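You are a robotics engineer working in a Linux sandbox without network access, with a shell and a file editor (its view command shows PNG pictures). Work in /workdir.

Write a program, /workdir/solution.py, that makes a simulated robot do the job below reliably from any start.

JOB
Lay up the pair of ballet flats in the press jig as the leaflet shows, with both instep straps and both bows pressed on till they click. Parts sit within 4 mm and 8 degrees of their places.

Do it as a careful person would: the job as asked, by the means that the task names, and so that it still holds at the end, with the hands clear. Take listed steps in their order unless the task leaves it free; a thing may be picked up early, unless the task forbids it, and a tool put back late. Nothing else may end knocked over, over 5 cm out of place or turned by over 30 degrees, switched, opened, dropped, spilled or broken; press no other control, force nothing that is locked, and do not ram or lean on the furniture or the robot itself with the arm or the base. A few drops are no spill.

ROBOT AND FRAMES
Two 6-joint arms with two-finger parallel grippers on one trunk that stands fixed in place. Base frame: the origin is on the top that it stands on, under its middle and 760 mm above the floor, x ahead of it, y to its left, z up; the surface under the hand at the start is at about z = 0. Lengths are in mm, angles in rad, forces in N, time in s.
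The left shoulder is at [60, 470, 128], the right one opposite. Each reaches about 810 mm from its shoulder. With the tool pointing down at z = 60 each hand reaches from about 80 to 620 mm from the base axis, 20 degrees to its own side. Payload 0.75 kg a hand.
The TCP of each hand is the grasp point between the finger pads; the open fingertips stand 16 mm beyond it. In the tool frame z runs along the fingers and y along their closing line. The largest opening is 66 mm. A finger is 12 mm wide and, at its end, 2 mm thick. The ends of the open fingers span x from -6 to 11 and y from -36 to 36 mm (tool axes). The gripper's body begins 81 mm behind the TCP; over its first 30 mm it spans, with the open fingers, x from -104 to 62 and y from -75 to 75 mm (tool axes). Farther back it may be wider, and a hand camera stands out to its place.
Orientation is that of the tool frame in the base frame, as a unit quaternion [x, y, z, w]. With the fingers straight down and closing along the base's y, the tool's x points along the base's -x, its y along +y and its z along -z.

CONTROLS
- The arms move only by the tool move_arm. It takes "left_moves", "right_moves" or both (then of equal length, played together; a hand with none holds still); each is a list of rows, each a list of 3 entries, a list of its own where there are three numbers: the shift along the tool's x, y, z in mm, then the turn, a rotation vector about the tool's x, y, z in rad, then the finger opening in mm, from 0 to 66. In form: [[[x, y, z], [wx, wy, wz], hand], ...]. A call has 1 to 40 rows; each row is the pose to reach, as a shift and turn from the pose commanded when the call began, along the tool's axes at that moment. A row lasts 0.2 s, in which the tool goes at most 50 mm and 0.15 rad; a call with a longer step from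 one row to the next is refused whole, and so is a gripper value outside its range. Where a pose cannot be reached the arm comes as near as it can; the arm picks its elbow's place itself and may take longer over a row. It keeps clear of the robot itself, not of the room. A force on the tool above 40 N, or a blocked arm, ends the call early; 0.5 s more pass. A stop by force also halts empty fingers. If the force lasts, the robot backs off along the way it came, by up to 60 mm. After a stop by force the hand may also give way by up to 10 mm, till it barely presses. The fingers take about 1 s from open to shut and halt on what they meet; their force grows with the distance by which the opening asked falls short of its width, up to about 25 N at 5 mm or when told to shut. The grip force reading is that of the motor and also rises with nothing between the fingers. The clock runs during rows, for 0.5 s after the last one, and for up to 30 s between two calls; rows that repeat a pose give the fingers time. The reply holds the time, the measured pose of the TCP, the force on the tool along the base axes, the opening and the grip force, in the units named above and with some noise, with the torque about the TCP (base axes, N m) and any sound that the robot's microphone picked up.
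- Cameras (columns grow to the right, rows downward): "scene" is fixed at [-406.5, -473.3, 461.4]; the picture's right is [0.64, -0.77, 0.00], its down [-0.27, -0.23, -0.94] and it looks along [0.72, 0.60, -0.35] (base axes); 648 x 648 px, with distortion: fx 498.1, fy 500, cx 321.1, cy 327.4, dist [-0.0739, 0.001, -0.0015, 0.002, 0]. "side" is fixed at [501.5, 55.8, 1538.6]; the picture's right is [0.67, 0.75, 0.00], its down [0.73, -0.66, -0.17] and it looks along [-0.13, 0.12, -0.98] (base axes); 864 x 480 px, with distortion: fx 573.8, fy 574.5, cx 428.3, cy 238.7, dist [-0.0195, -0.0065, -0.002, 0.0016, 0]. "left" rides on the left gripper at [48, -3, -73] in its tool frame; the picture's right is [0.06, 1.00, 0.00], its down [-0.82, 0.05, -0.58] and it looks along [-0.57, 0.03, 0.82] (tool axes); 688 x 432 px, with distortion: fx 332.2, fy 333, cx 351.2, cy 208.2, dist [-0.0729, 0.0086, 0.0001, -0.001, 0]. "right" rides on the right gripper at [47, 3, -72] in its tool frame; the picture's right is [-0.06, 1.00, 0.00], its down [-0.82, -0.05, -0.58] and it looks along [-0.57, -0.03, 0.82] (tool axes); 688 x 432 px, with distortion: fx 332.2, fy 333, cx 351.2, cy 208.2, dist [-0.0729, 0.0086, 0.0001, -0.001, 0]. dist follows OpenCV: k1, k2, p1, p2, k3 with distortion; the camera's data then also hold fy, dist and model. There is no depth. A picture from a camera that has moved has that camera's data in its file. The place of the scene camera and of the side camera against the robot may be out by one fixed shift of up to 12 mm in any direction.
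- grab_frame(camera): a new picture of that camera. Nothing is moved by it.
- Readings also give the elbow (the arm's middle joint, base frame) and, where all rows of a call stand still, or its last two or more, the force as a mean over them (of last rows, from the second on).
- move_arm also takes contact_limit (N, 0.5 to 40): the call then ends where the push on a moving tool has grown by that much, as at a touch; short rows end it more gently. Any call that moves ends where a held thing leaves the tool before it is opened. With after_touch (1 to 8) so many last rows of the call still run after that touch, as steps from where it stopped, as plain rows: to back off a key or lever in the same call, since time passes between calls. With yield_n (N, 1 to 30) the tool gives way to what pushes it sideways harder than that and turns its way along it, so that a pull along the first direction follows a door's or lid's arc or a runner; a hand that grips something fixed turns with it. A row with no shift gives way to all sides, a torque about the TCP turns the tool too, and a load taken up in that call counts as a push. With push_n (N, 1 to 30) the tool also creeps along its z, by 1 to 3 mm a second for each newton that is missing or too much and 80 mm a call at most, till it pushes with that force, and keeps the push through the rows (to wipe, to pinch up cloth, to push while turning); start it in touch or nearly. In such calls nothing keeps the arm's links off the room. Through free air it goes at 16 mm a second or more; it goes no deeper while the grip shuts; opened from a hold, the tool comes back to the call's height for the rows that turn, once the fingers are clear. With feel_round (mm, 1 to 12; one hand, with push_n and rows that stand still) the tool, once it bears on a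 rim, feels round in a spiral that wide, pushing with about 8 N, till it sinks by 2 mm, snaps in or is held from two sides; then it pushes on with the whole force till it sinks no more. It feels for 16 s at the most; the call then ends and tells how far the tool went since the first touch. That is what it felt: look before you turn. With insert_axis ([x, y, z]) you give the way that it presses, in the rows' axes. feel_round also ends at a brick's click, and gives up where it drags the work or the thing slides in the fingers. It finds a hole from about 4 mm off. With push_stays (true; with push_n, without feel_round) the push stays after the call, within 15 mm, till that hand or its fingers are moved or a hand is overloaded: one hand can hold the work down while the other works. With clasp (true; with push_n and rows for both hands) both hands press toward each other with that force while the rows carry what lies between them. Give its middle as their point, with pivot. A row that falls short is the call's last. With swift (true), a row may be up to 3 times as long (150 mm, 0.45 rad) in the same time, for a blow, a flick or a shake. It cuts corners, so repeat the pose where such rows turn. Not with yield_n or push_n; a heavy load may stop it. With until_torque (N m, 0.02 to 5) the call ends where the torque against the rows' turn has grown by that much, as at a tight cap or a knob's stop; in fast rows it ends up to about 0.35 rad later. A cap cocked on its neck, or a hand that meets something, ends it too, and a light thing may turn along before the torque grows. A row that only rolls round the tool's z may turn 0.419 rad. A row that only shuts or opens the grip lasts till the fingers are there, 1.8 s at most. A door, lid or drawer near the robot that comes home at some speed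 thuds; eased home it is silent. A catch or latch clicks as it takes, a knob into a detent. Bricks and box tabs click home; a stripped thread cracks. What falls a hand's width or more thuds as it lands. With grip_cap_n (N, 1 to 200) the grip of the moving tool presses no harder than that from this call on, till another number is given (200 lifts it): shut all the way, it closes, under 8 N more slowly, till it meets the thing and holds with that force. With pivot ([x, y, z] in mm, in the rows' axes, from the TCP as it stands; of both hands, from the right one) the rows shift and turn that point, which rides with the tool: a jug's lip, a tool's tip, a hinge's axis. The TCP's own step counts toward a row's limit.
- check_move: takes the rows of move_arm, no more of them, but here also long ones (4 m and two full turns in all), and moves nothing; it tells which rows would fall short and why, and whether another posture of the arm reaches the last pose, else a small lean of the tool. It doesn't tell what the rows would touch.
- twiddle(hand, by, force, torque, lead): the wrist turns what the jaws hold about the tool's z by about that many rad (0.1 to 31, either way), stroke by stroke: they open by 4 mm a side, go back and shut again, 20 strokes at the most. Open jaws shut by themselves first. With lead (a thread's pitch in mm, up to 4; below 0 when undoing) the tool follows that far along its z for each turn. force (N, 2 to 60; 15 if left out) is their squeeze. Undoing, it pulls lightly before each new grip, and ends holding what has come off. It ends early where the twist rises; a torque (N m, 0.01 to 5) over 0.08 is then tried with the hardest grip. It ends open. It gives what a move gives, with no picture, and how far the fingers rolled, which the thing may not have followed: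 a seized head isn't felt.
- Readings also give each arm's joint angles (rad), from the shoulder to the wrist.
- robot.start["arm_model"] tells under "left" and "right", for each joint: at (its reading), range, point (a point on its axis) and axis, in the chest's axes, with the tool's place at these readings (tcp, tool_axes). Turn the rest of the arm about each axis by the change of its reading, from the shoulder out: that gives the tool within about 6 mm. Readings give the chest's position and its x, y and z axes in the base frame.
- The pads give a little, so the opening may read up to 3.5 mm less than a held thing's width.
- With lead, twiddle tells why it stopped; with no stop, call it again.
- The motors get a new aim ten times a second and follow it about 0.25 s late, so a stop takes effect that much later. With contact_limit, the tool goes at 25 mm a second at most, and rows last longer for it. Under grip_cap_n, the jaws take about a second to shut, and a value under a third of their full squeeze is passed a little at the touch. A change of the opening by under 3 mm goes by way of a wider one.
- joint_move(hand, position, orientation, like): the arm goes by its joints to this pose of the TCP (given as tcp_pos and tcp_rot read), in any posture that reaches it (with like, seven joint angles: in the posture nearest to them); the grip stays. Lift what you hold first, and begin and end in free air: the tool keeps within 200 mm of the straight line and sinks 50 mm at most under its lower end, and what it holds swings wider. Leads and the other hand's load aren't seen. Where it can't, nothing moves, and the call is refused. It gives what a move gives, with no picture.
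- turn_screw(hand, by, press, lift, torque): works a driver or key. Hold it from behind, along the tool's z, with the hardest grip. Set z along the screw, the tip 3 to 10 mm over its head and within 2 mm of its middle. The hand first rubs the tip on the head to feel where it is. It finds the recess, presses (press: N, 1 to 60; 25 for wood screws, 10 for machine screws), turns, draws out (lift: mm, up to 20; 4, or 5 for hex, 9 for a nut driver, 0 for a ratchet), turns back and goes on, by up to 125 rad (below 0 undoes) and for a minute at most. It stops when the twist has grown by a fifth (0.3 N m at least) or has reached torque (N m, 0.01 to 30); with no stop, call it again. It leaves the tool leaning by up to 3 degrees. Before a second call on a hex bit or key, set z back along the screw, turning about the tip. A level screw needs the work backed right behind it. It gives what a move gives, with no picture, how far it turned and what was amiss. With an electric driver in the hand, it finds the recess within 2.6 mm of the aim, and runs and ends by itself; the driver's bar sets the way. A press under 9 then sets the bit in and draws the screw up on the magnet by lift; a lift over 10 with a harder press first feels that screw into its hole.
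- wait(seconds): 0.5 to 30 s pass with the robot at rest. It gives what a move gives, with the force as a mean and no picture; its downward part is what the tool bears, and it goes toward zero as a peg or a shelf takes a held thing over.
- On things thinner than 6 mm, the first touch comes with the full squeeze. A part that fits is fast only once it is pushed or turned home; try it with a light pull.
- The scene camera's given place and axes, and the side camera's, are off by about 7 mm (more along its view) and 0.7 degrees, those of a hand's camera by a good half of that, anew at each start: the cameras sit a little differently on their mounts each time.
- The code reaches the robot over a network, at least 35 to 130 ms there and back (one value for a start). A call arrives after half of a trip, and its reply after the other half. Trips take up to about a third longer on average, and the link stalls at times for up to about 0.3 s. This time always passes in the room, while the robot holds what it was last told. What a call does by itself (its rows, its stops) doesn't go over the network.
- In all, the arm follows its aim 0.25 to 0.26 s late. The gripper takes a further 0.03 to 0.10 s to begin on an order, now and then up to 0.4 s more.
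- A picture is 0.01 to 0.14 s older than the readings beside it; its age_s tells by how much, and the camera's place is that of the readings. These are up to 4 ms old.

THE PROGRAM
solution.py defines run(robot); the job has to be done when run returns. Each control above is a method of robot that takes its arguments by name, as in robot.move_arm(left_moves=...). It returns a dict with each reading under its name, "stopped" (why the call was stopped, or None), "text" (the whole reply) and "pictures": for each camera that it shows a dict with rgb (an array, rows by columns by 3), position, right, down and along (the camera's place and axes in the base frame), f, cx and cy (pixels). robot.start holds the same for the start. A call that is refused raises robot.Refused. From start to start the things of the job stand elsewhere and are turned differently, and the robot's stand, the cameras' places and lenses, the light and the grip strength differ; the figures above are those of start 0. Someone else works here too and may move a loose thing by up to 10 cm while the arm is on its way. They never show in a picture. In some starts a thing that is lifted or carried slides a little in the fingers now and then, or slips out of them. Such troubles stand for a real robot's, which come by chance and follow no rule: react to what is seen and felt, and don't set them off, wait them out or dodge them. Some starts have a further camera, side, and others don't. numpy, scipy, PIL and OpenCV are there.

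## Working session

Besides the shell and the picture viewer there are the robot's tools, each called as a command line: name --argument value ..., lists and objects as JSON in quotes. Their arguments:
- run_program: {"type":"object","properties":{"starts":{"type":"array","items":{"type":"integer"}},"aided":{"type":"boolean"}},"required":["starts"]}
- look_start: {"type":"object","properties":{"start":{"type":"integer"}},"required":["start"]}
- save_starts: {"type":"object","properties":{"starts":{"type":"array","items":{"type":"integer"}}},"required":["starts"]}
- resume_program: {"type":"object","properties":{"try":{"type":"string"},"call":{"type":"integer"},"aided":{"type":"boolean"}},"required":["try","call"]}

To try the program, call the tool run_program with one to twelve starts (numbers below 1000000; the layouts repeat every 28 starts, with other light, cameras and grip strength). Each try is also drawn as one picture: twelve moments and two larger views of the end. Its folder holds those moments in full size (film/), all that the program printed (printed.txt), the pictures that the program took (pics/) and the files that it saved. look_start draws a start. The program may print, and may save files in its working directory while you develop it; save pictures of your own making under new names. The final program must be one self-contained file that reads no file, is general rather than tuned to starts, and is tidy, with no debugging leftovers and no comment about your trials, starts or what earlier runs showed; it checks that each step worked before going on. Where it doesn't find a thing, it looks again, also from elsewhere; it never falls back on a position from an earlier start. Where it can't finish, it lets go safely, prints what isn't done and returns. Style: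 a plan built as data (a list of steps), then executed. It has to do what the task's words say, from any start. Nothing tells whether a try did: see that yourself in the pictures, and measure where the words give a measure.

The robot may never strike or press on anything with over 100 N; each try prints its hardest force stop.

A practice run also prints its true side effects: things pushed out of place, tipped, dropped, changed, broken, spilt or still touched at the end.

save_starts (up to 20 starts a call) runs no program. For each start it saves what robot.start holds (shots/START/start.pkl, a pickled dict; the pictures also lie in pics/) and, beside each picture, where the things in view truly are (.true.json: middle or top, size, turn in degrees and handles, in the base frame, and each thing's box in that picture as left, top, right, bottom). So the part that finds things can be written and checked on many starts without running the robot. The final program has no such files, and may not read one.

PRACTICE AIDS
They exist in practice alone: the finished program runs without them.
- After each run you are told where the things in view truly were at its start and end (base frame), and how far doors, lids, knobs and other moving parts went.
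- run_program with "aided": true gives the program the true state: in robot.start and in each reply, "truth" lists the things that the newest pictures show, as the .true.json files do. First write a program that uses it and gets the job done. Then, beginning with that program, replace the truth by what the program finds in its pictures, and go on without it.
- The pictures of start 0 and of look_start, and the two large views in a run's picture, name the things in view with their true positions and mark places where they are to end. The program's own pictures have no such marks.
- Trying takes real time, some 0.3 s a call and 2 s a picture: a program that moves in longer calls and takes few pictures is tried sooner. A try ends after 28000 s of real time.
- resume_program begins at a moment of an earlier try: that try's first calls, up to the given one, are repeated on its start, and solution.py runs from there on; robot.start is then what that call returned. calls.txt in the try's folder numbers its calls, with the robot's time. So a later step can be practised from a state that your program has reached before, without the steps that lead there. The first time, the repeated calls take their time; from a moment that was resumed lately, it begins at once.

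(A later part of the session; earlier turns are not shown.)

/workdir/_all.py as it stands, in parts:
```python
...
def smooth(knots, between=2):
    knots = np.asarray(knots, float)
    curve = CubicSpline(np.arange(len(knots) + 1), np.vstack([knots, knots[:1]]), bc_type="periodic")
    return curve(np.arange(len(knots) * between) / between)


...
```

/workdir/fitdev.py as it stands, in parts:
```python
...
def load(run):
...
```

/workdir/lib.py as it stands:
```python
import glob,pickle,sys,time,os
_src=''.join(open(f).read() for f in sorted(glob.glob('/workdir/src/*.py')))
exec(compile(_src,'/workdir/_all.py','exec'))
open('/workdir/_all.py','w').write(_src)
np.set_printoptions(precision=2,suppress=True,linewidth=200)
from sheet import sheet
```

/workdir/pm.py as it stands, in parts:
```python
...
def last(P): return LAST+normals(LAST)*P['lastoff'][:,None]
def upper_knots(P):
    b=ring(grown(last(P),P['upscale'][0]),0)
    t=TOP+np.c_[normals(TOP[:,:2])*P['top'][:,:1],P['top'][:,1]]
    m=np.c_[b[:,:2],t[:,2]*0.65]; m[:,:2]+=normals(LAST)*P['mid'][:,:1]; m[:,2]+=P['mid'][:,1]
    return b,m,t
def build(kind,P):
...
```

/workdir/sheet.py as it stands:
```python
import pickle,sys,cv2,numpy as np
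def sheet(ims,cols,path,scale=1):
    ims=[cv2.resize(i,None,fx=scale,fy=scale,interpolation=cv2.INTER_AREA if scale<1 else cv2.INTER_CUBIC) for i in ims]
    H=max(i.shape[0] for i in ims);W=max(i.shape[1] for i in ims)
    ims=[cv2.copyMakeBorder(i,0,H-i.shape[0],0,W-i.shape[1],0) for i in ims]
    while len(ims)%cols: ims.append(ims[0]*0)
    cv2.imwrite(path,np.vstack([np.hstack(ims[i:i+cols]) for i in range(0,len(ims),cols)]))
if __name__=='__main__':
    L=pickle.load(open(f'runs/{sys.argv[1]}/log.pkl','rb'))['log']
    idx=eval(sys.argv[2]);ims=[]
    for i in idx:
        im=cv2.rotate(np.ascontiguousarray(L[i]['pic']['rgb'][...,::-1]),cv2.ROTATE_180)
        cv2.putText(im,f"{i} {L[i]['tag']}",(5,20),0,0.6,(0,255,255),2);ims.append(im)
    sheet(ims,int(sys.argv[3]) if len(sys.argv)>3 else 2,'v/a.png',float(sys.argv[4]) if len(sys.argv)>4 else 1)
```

View /workdir/v/a.png

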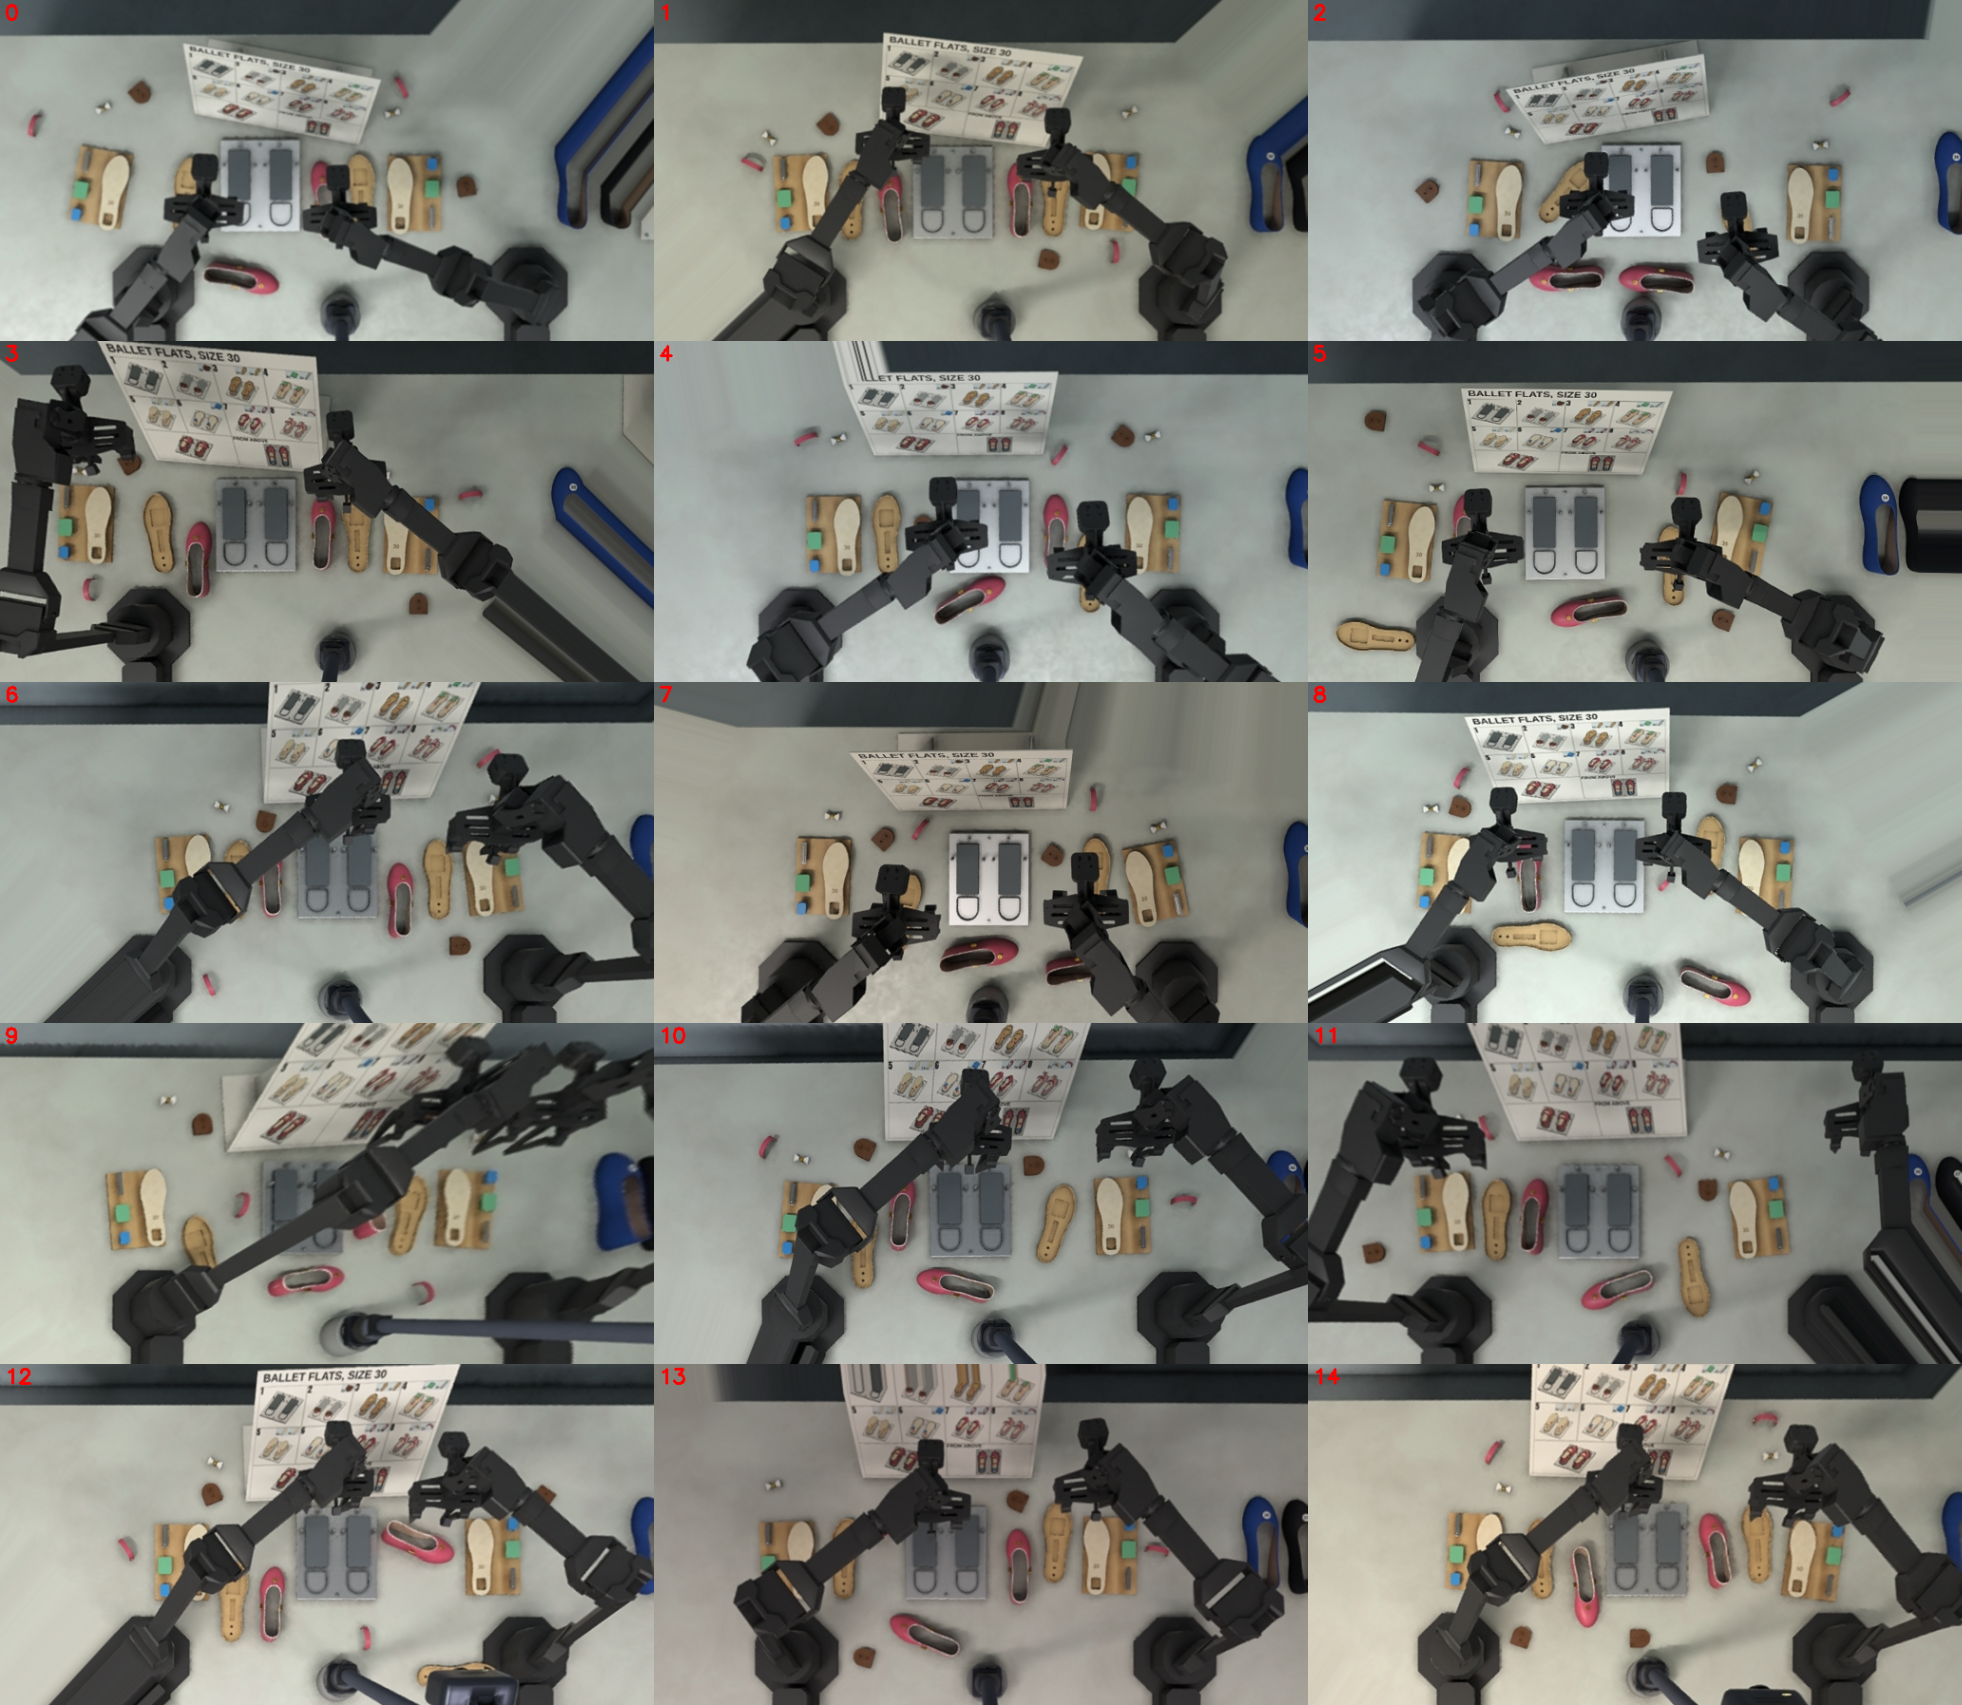

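View /workdir/v/b.png

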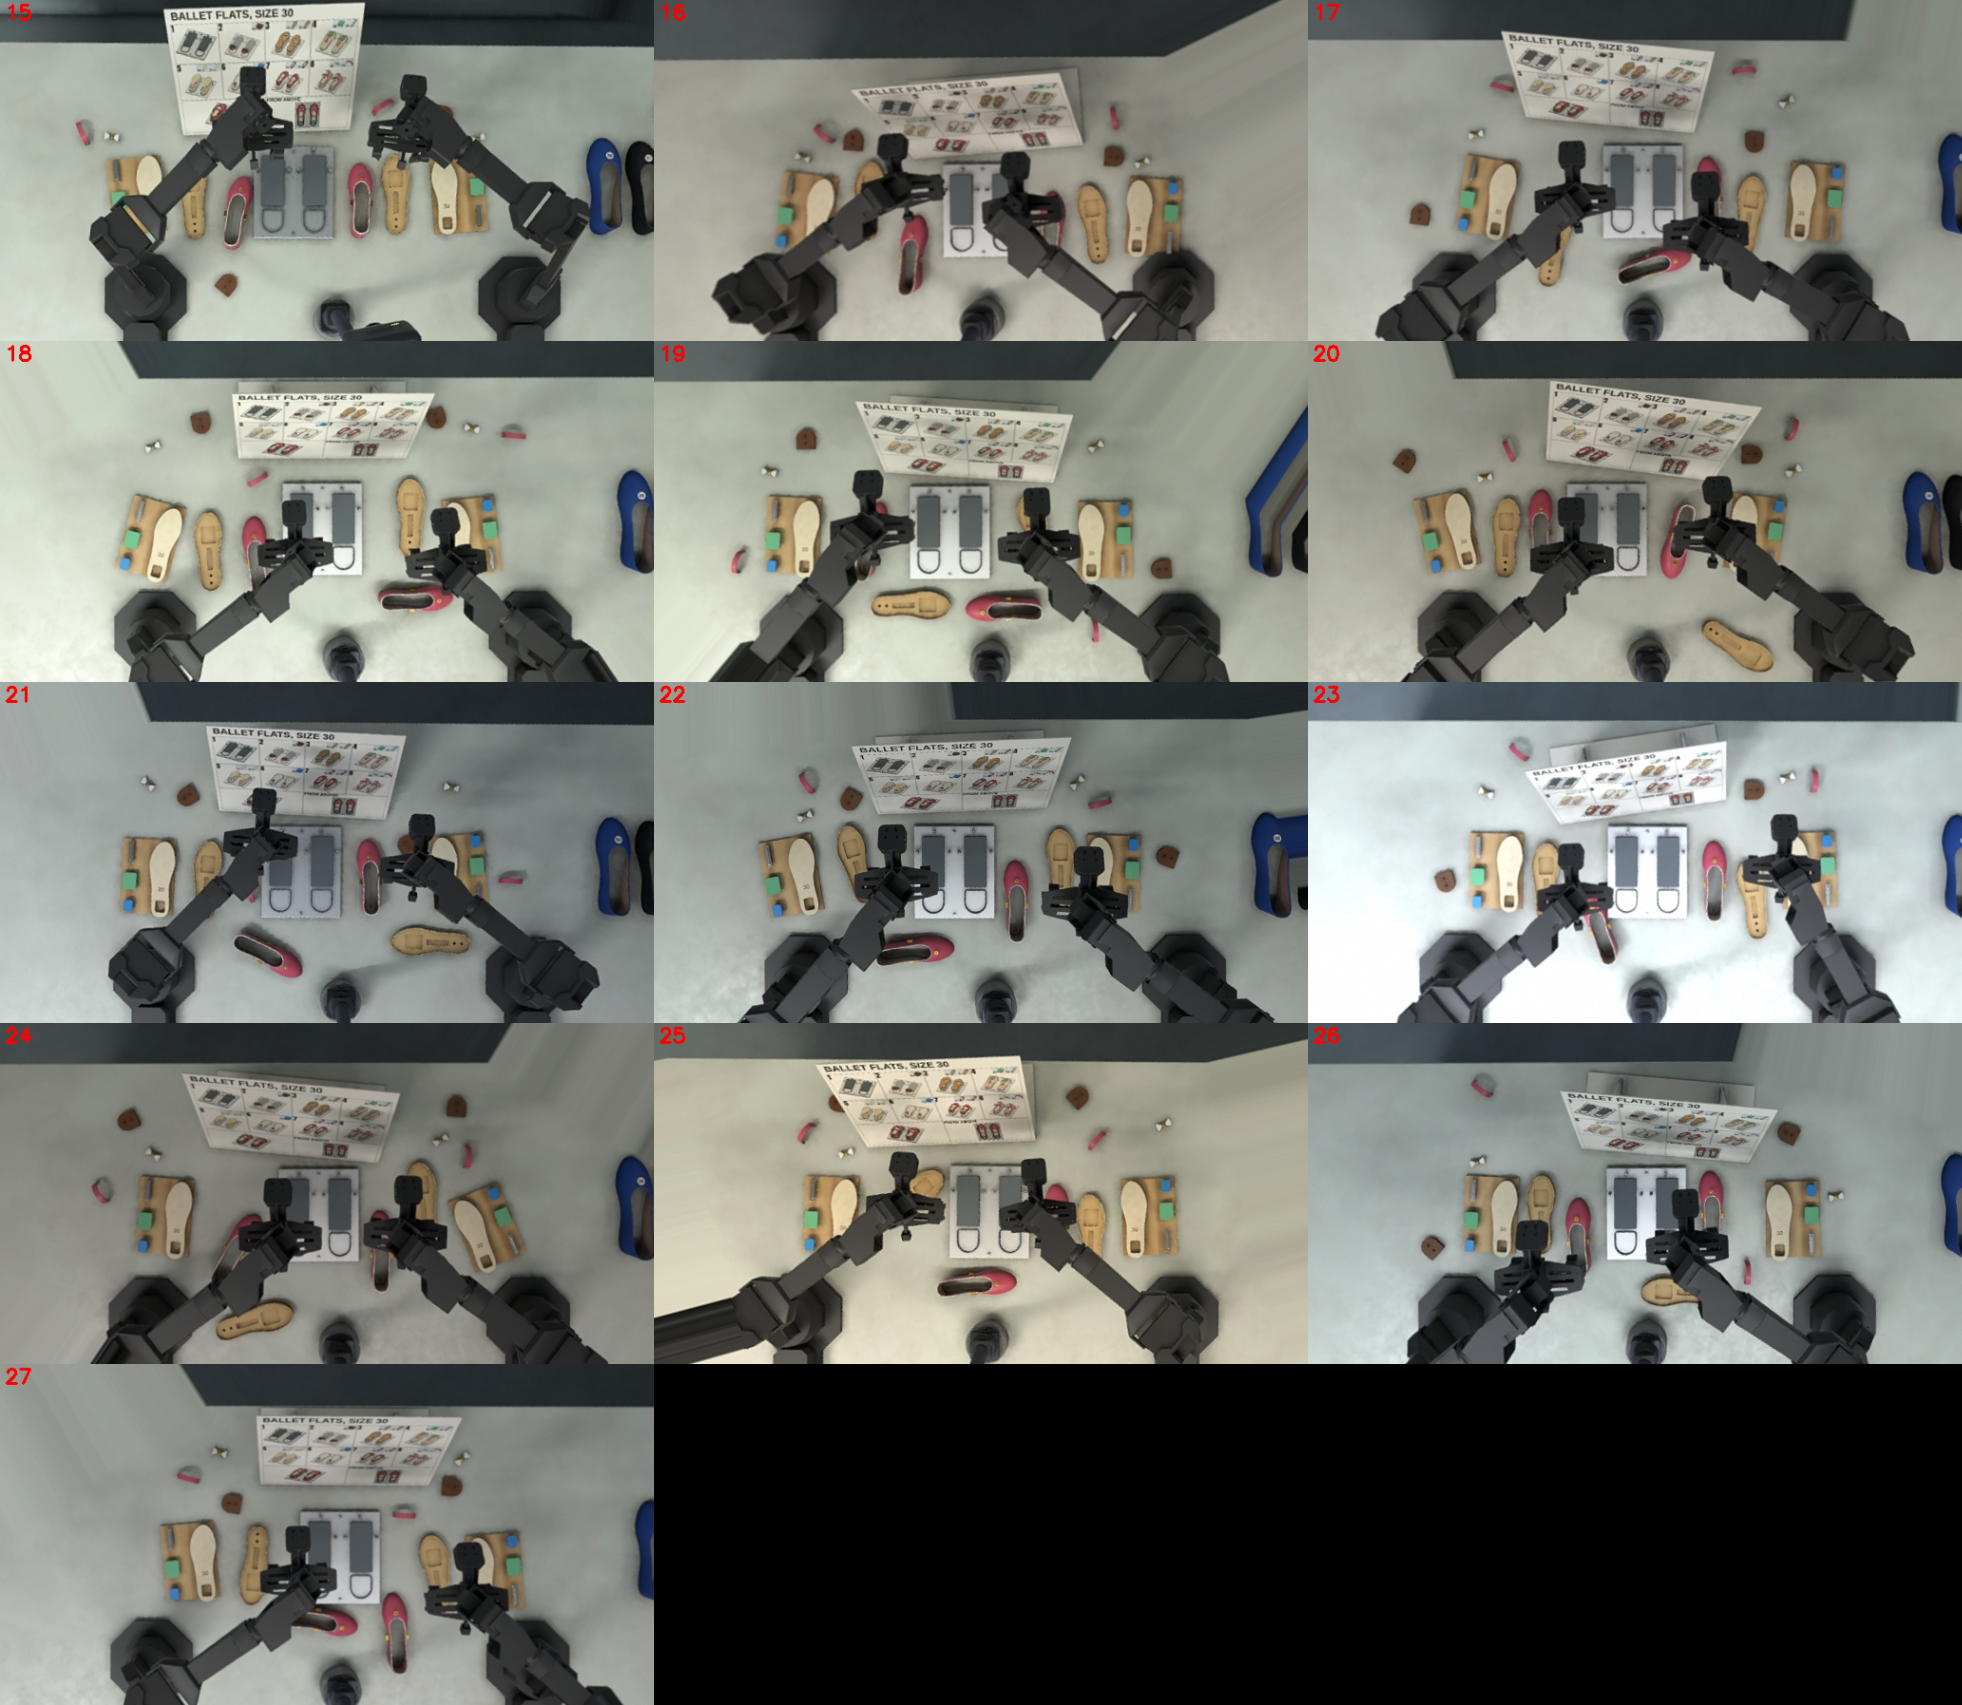

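```bash
cd /workdir && python3 -c "
import json,glob
for t in json.load(open('shots/27/pics/000_side.true.json'))['things']: print(t)
names={}
for f in glob.glob('shots/*/pics/*.true.json'):
    for t in json.load(open(f))['things']: names.setdefault(t['name'],set()).add(f.split('/')[1])
print({k:len(v) for k,v in names.items()})
"
```

```text
{'name': 'low heel', 'centre': [453.0, 272.0, 7.0], 'size': [46.0, 50.0, 14.0], 'yaw': 170.0, 'tilt': 0, 'foot_top_z': [0.0, 14.0], 'box': [489, 350, 514, 376]}
{'name': 'left cup sole', 'centre': [299.0, 212.0, 7.0], 'size': [70.0, 197.0, 14.0], 'yaw': 85.0, 'tilt': 0, 'foot_top_z': [0.0, 14.0], 'box': [486, 258, 548, 329]}
{'name': 'steel shank', 'centre': [365.0, 423.0, 17.0], 'size': [12.0, 54.0, 4.0], 'yaw': -85.0, 'tilt': 0, 'foot_top_z': [15.0, 19.0], 'box': [576, 357, 591, 382]}
{'name': 'forefoot cushion', 'centre': [292.0, 417.0, 17.0], 'size': [34.0, 42.0, 4.0], 'yaw': -85.0, 'tilt': 0, 'foot_top_z': [15.0, 19.0], 'box': [587, 328, 608, 352]}
{'name': 'left insole', 'centre': [307.0, 338.0, 17.0], 'size': [63.0, 190.0, 3.0], 'yaw': -85.0, 'tilt': 0, 'foot_top_z': [15.0, 18.0], 'box': [538, 287, 588, 364]}
{'name': 'gel heel pad', 'centre': [230.0, 411.0, 18.0], 'size': [23.0, 29.0, 6.0], 'yaw': -85.0, 'tilt': 0, 'foot_top_z': [15.0, 21.0], 'box': [602, 308, 616, 323]}
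{'name': 'left pink upper', 'centre': [163.0, 47.0, 22.0], 'size': [63.0, 190.0, 45.0], 'yaw': 170.0, 'tilt': 0, 'foot_top_z': [0.0, 45.0], 'box': [456, 176, 518, 221]}
{'name': 'low heel', 'centre': [496.0, -281.0, 7.0], 'size': [46.0, 50.0, 14.0], 'yaw': -5.0, 'tilt': 0, 'foot_top_z': [0.0, 14.0], 'box': [279, 236, 305, 261]}
{'name': 'right cup sole', 'centre': [280.0, -240.0, 7.0], 'size': [70.0, 197.0, 14.0], 'yaw': -82.0, 'tilt': 0, 'foot_top_z': [0.0, 14.0], 'box': [333, 143, 376, 220]}
{'name': 'steel shank', 'centre': [228.0, -435.0, 17.0], 'size': [12.0, 54.0, 4.0], 'yaw': -86.0, 'tilt': 0, 'foot_top_z': [15.0, 19.0], 'box': [296, 110, 311, 130]}
{'name': 'forefoot cushion', 'centre': [301.0, -429.0, 17.0], 'size': [34.0, 42.0, 4.0], 'yaw': -86.0, 'tilt': 0, 'foot_top_z': [15.0, 19.0], 'box': [277, 135, 297, 155]}
{'name': 'right insole', 'centre': [277.0, -351.0, 17.0], 'size': [63.0, 190.0, 3.0], 'yaw': -86.0, 'tilt': 0, 'foot_top_z': [15.0, 18.0], 'box': [295, 140, 327, 190]}
{'name': 'gel heel pad', 'centre': [363.0, -424.0, 18.0], 'size': [23.0, 29.0, 6.0], 'yaw': -86.0, 'tilt': 0, 'foot_top_z': [15.0, 21.0], 'box': [266, 159, 280, 173]}
{'name': 'right pink upper', 'centre': [137.0, -139.0, 22.0], 'size': [63.0, 190.0, 45.0], 'yaw': -88.0, 'tilt': 0, 'foot_top_z': [0.0, 45.0], 'box': [403, 115, 451, 191]}
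{'name': 'instep strap', 'centre': [517.0, 380.0, 15.0], 'size': [55.0, 12.0, 30.0], 'yaw': 74.0, 'tilt': 0, 'foot_top_z': [0.0, 30.0], 'box': [519, 406, 540, 430]}
{'name': 'white bow', 'centre': [581.0, 301.0, 5.0], 'size': [38.0, 18.0, 10.0], 'yaw': -107.0, 'tilt': 0, 'foot_top_z': [0.0, 10.0], 'box': [475, 414, 492, 432]}
{'low heel': 28, 'left cup sole': 28, 'steel shank': 28, 'forefoot cushion': 28, 'left insole': 28, 'gel heel pad': 28, 'left pink upper': 28, 'right cup sole': 28, 'right insole': 28, 'right pink upper': 28, 'instep strap': 28, 'white bow': 28}
```

```bash
cd /workdir && cat > t.py <<'EOF'
from lib import *
C={27:((0,1364),[(257,1417),(461,1418),(258,1485),(430,1486)]),15:((0,0),[(164,10),(364,3),(181,134),(352,129)]),17:((1308,0),[(1502,32),(1714,52),(1526,116),(1697,132)]),
18:((0,341),[(233,394),(434,394),(238,459),(410,459)]),19:((654,341),[(856,401),(1072,415),(886,470),(1056,482)]),20:((1308,341),[(1551,381),(1761,407),(1547,459),(1717,480)]),
23:((1308,682),[(1526,770),(1726,741),(1556,824),(1725,799)]),24:((0,1023),[(183,1073),(399,1094),(210,1145),(381,1162)]),26:((1308,1023),[(1561,1091),(1776,1110),(1580,1147),(1750,1162)])}
for s,(o,p) in C.items():
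    r=pickle.load(open(f'shots/{s}/start.pkl','rb'));c=np.array(r['pictures']['side']['position'])
    p=(np.array(p)-o)*2.4/.95;p=np.c_[800-p[:,1],850-p[:,0]]
    wb=np.linalg.norm(p[2]-p[3]);wt=np.linalg.norm(p[0]-p[1]);h=c[2]*(1-wb/wt);top=c[:2]+(p[:2]-c[:2])*wb/wt
    d=p[2]-p[3];print(s,'w %.0f h %.0f'%(wb,h),'lean',top.mean(0)-p[2:].mean(0),'foot',p[2:].mean(0),'yaw %.1f'%np.degrees(np.arctan2(-d[0],d[1])))
EOF
python3 t.py; python3 sheet.py 004_start0 "range(0,39,2)" 5 0.55
```

```text
27 w 435 h 221 lean [155.88  -6.41] foot [493.05 -19.05] yaw -0.3
15 w 432 h 221 lean [174.45   4.87] foot [467.79 176.74] yaw 1.7
17 w 434 h 238 lean [154.79  -9.38] foot [486.74  83.26] yaw -5.3
18 w 435 h 218 lean [154.11   0.98] foot [501.89  31.47] yaw -0.0
19 w 431 h 246 lean [150.28  -3.85] foot [458.95  49.16] yaw -4.0
20 w 433 h 235 lean [153.23 -15.49] foot [475.37  31.47] yaw -7.0
23 w 432 h 226 lean [148.93  18.7 ] foot [472.84  10.  ] yaw 8.4
24 w 434 h 237 lean [151.16  -7.56] foot [470.32 103.47] yaw -5.7
26 w 431 h 236 lean [146.65 -11.22] foot [467.79 -51.89] yaw -5.0
```

View /workdir/v/a.png

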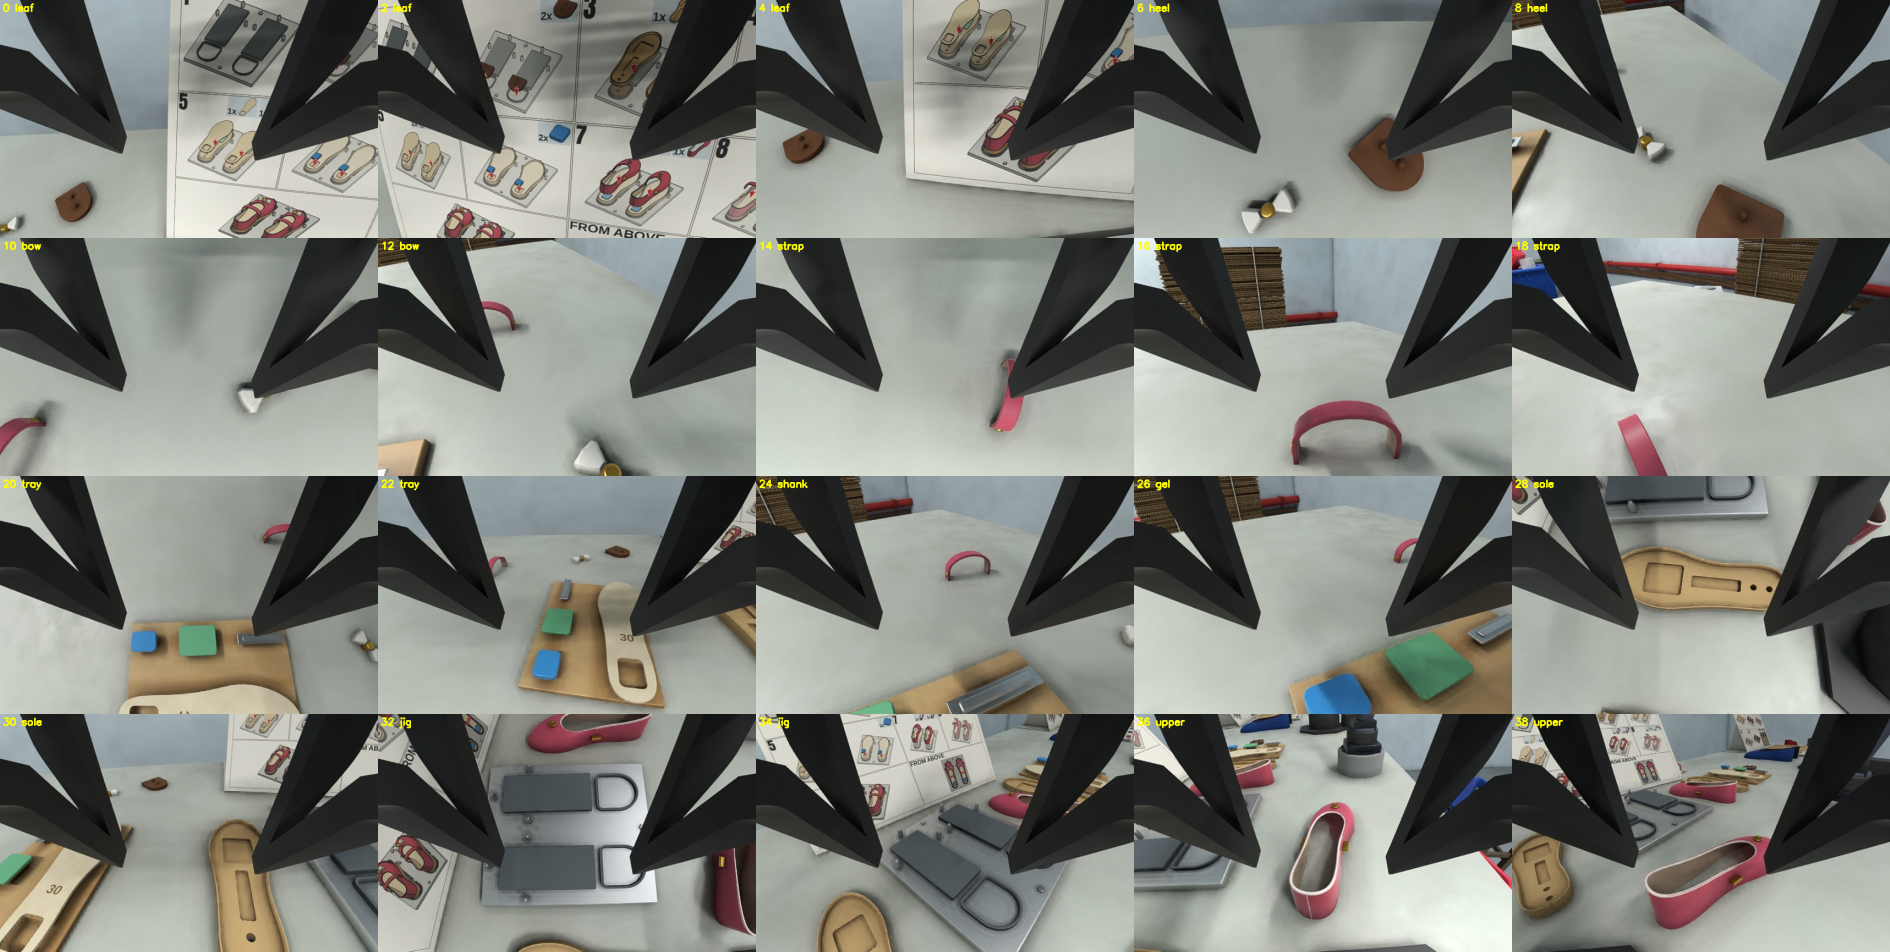

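```bash
cd /workdir && python3 - <<'EOF'
from pm import *
S,P,C,prior=pickle.load(open('fit2.pkl','rb'))
import textwrap
def show(n,a): print(n,'=',textwrap.fill(str([tuple(np.round(r,1).tolist()) for r in a]),118))
show('LAST',last(P));b,m,t=upper_knots(P);show('MID',m);show('TOP',t)
o=smooth(last(P),8)
for x in (-60,-50,-40,-30,-20,-10,0,10,20):
    k=np.abs(o[:,0]-x)<2.5;print(x,o[k&(o[:,1]>0),1].mean().round(1),o[k&(o[:,1]<0),1].mean().round(1))
for mesh in build('upper',P)[:1]:
    V=mesh.points.reshape(6,44,3)
    for r in V: 
        i=np.abs(r[:22,0]+35).argmin();j=22+np.abs(r[22:,0]+35).argmin();print(r[i],r[j])
EOF
```

```text
LAST = [(94.9, -7.5), (93.5, 2.5), (85.0, 14.1), (70.6, 23.2), (55.4, 28.6), (38.1, 31.2), (19.8, 29.8), (-5.1, 25.3),
(-40.0, 22.7), (-69.9, 22.1), (-86.4, 17.4), (-95.7, 0.0), (-86.4, -17.4), (-69.9, -21.9), (-40.0, -20.4), (-14.9,
-19.9), (5.2, -23.4), (25.2, -29.1), (46.0, -32.3), (63.5, -29.7), (79.2, -24.6), (90.9, -16.0)]
MID = [(94.6, -7.4, 21.2), (92.6, 2.1, 22.1), (83.8, 12.7, 23.5), (69.5, 21.0, 24.8), (54.7, 25.9, 25.9), (38.0, 28.9,
26.2), (20.1, 27.5, 25.2), (-4.9, 23.3, 24.1), (-39.9, 21.4, 24.5), (-69.8, 21.6, 26.7), (-86.4, 17.4, 28.2), (-95.6,
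-0.0, 28.5), (-86.4, -17.3, 28.0), (-69.9, -21.5, 26.0), (-40.0, -20.2, 23.3), (-14.9, -20.1, 22.3), (5.2, -23.6,
22.6), (25.2, -28.9, 23.1), (46.1, -31.8, 23.0), (63.4, -29.4, 22.6), (79.2, -24.5, 21.8), (90.9, -16.0, 21.1)]
TOP = [(38.5, -1.0, 28.4), (37.7, 3.9, 28.4), (34.1, 9.9, 28.0), (27.8, 14.7, 27.3), (20.2, 17.6, 27.0), (10.0, 19.5, 27.4),
(-4.0, 20.0, 28.6), (-20.0, 19.4, 30.4), (-45.0, 19.1, 33.9), (-70.9, 19.1, 39.5), (-86.6, 15.7, 43.0), (-95.1, 0.0,
44.1), (-86.3, -15.4, 43.3), (-70.9, -19.4, 39.7), (-45.0, -18.4, 34.3), (-25.0, -17.4, 31.3), (-7.9, -17.8, 29.9),
(6.0, -18.9, 29.1), (18.0, -19.1, 28.5), (27.7, -16.6, 28.4), (34.1, -12.0, 28.4), (37.8, -5.9, 28.3)]
-60 22.3 -21.5
-50 22.5 -21.0
-40 22.7 -20.4
-30 23.1 -19.8
-20 23.8 -19.7
-10 24.8 -20.2
0 26.1 -21.9
10 27.9 -24.4
20 30.0 -27.4
[-39.98  22.37   0.  ] [-40.04 -20.03   0.  ]
[-40.17  21.92   9.19] [-40.23 -20.03   8.81]
[-40.77  21.37  17.18] [-40.83 -19.86  16.65]
[-41.77  20.72  23.97] [-29.22 -19.01  22.52]
[-28.07  20.21  28.06] [-31.38 -18.49  28.01]
[-31.53  19.17  31.83] [-34.16 -17.77  32.49]
```

```bash
cd /workdir; ls -la; ls src; wc -l src/*.py *.py; ls runs; df -h . | tail -1; free -m
```

```text
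total 400
drwxr-xr-x  8 agent agent   4096 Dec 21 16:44 .
drwxr-xr-x 22 root  root    4096 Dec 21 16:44 ..
-rw-r--r--  1 agent agent  18005 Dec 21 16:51 _all.py
-rw-r--r--  1 agent agent    910 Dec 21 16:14 an1.py
-rw-r--r--  1 agent agent    528 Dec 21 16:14 an2.py
-rw-r--r--  1 agent agent    978 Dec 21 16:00 cal.py
-rw-r--r--  1 agent agent   2622 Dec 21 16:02 cal2.py
-rw-r--r--  1 agent agent 208004 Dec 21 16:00 cal27.pkl
-rw-r--r--  1 agent agent   1574 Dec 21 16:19 cal3.py
-rw-r--r--  1 agent agent   4181 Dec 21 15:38 devlib.py
-rw-r--r--  1 agent agent    859 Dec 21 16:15 exp1.py
-rw-r--r--  1 agent agent   1509 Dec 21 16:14 exp_common.py
-rw-r--r--  1 agent agent    890 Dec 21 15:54 f1.py
-rw-r--r--  1 agent agent    725 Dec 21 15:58 f2.py
-rw-r--r--  1 agent agent   2692 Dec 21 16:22 fing.py
-rw-r--r--  1 agent agent  22573 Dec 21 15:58 fit1.pkl
-rw-r--r--  1 agent agent  22853 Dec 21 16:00 fit2.pkl
-rw-r--r--  1 agent agent   6267 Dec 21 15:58 fitdev.py
-rw-r--r--  1 agent agent   1899 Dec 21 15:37 kin0.py
-rw-r--r--  1 agent agent    280 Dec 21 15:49 lib.py
-rw-r--r--  1 agent agent   1078 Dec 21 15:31 ortho.py
drwxr-xr-x  2 agent agent   4096 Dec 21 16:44 pics
-rw-r--r--  1 agent agent   5060 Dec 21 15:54 pm.py
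-rw-r--r--  1 agent agent   1377 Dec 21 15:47 rect.py
drwxr-xr-x 12 agent agent   4096 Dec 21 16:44 runs
-rw-r--r--  1 agent agent    902 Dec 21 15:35 sheet.py
drwxr-xr-x 30 agent agent   4096 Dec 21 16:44 shots
-rw-r--r--  1 agent agent   6452 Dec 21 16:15 solution.py
drwxr-xr-x  2 agent agent   4096 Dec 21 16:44 src
drwxr-xr-x  3 agent agent   4096 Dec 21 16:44 start0
-rw-r--r--  1 agent agent   1000 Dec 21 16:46 t.py
drwxr-xr-x  2 agent agent   4096 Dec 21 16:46 v
a_geom.py
b_colours.py
c_mesh.py
d_kinematics.py
e_picture.py
   71 src/a_geom.py
   27 src/b_colours.py
   84 src/c_mesh.py
   63 src/d_kinematics.py
  166 src/e_picture.py
  411 _all.py
   12 an1.py
    8 an2.py
   17 cal.py
   39 cal2.py
   20 cal3.py
   71 devlib.py
   21 exp1.py
   22 exp_common.py
   18 f1.py
   12 f2.py
   47 fing.py
   93 fitdev.py
   38 kin0.py
    6 lib.py
   19 ortho.py
   90 pm.py
   20 rect.py
   14 sheet.py
  177 solution.py
    9 t.py
 1575 total
003_start0
004_start0
005_start27
006_start27
007_start26
007_start27
008_start18
008_start23
008_start25
008_start26
/dev/vda        252G  1.7G   80G   3% /
               total        used        free      shared  buff/cache   available
Mem:            3987         272        3685          13         245        3715
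Swap:              0           0           0
```

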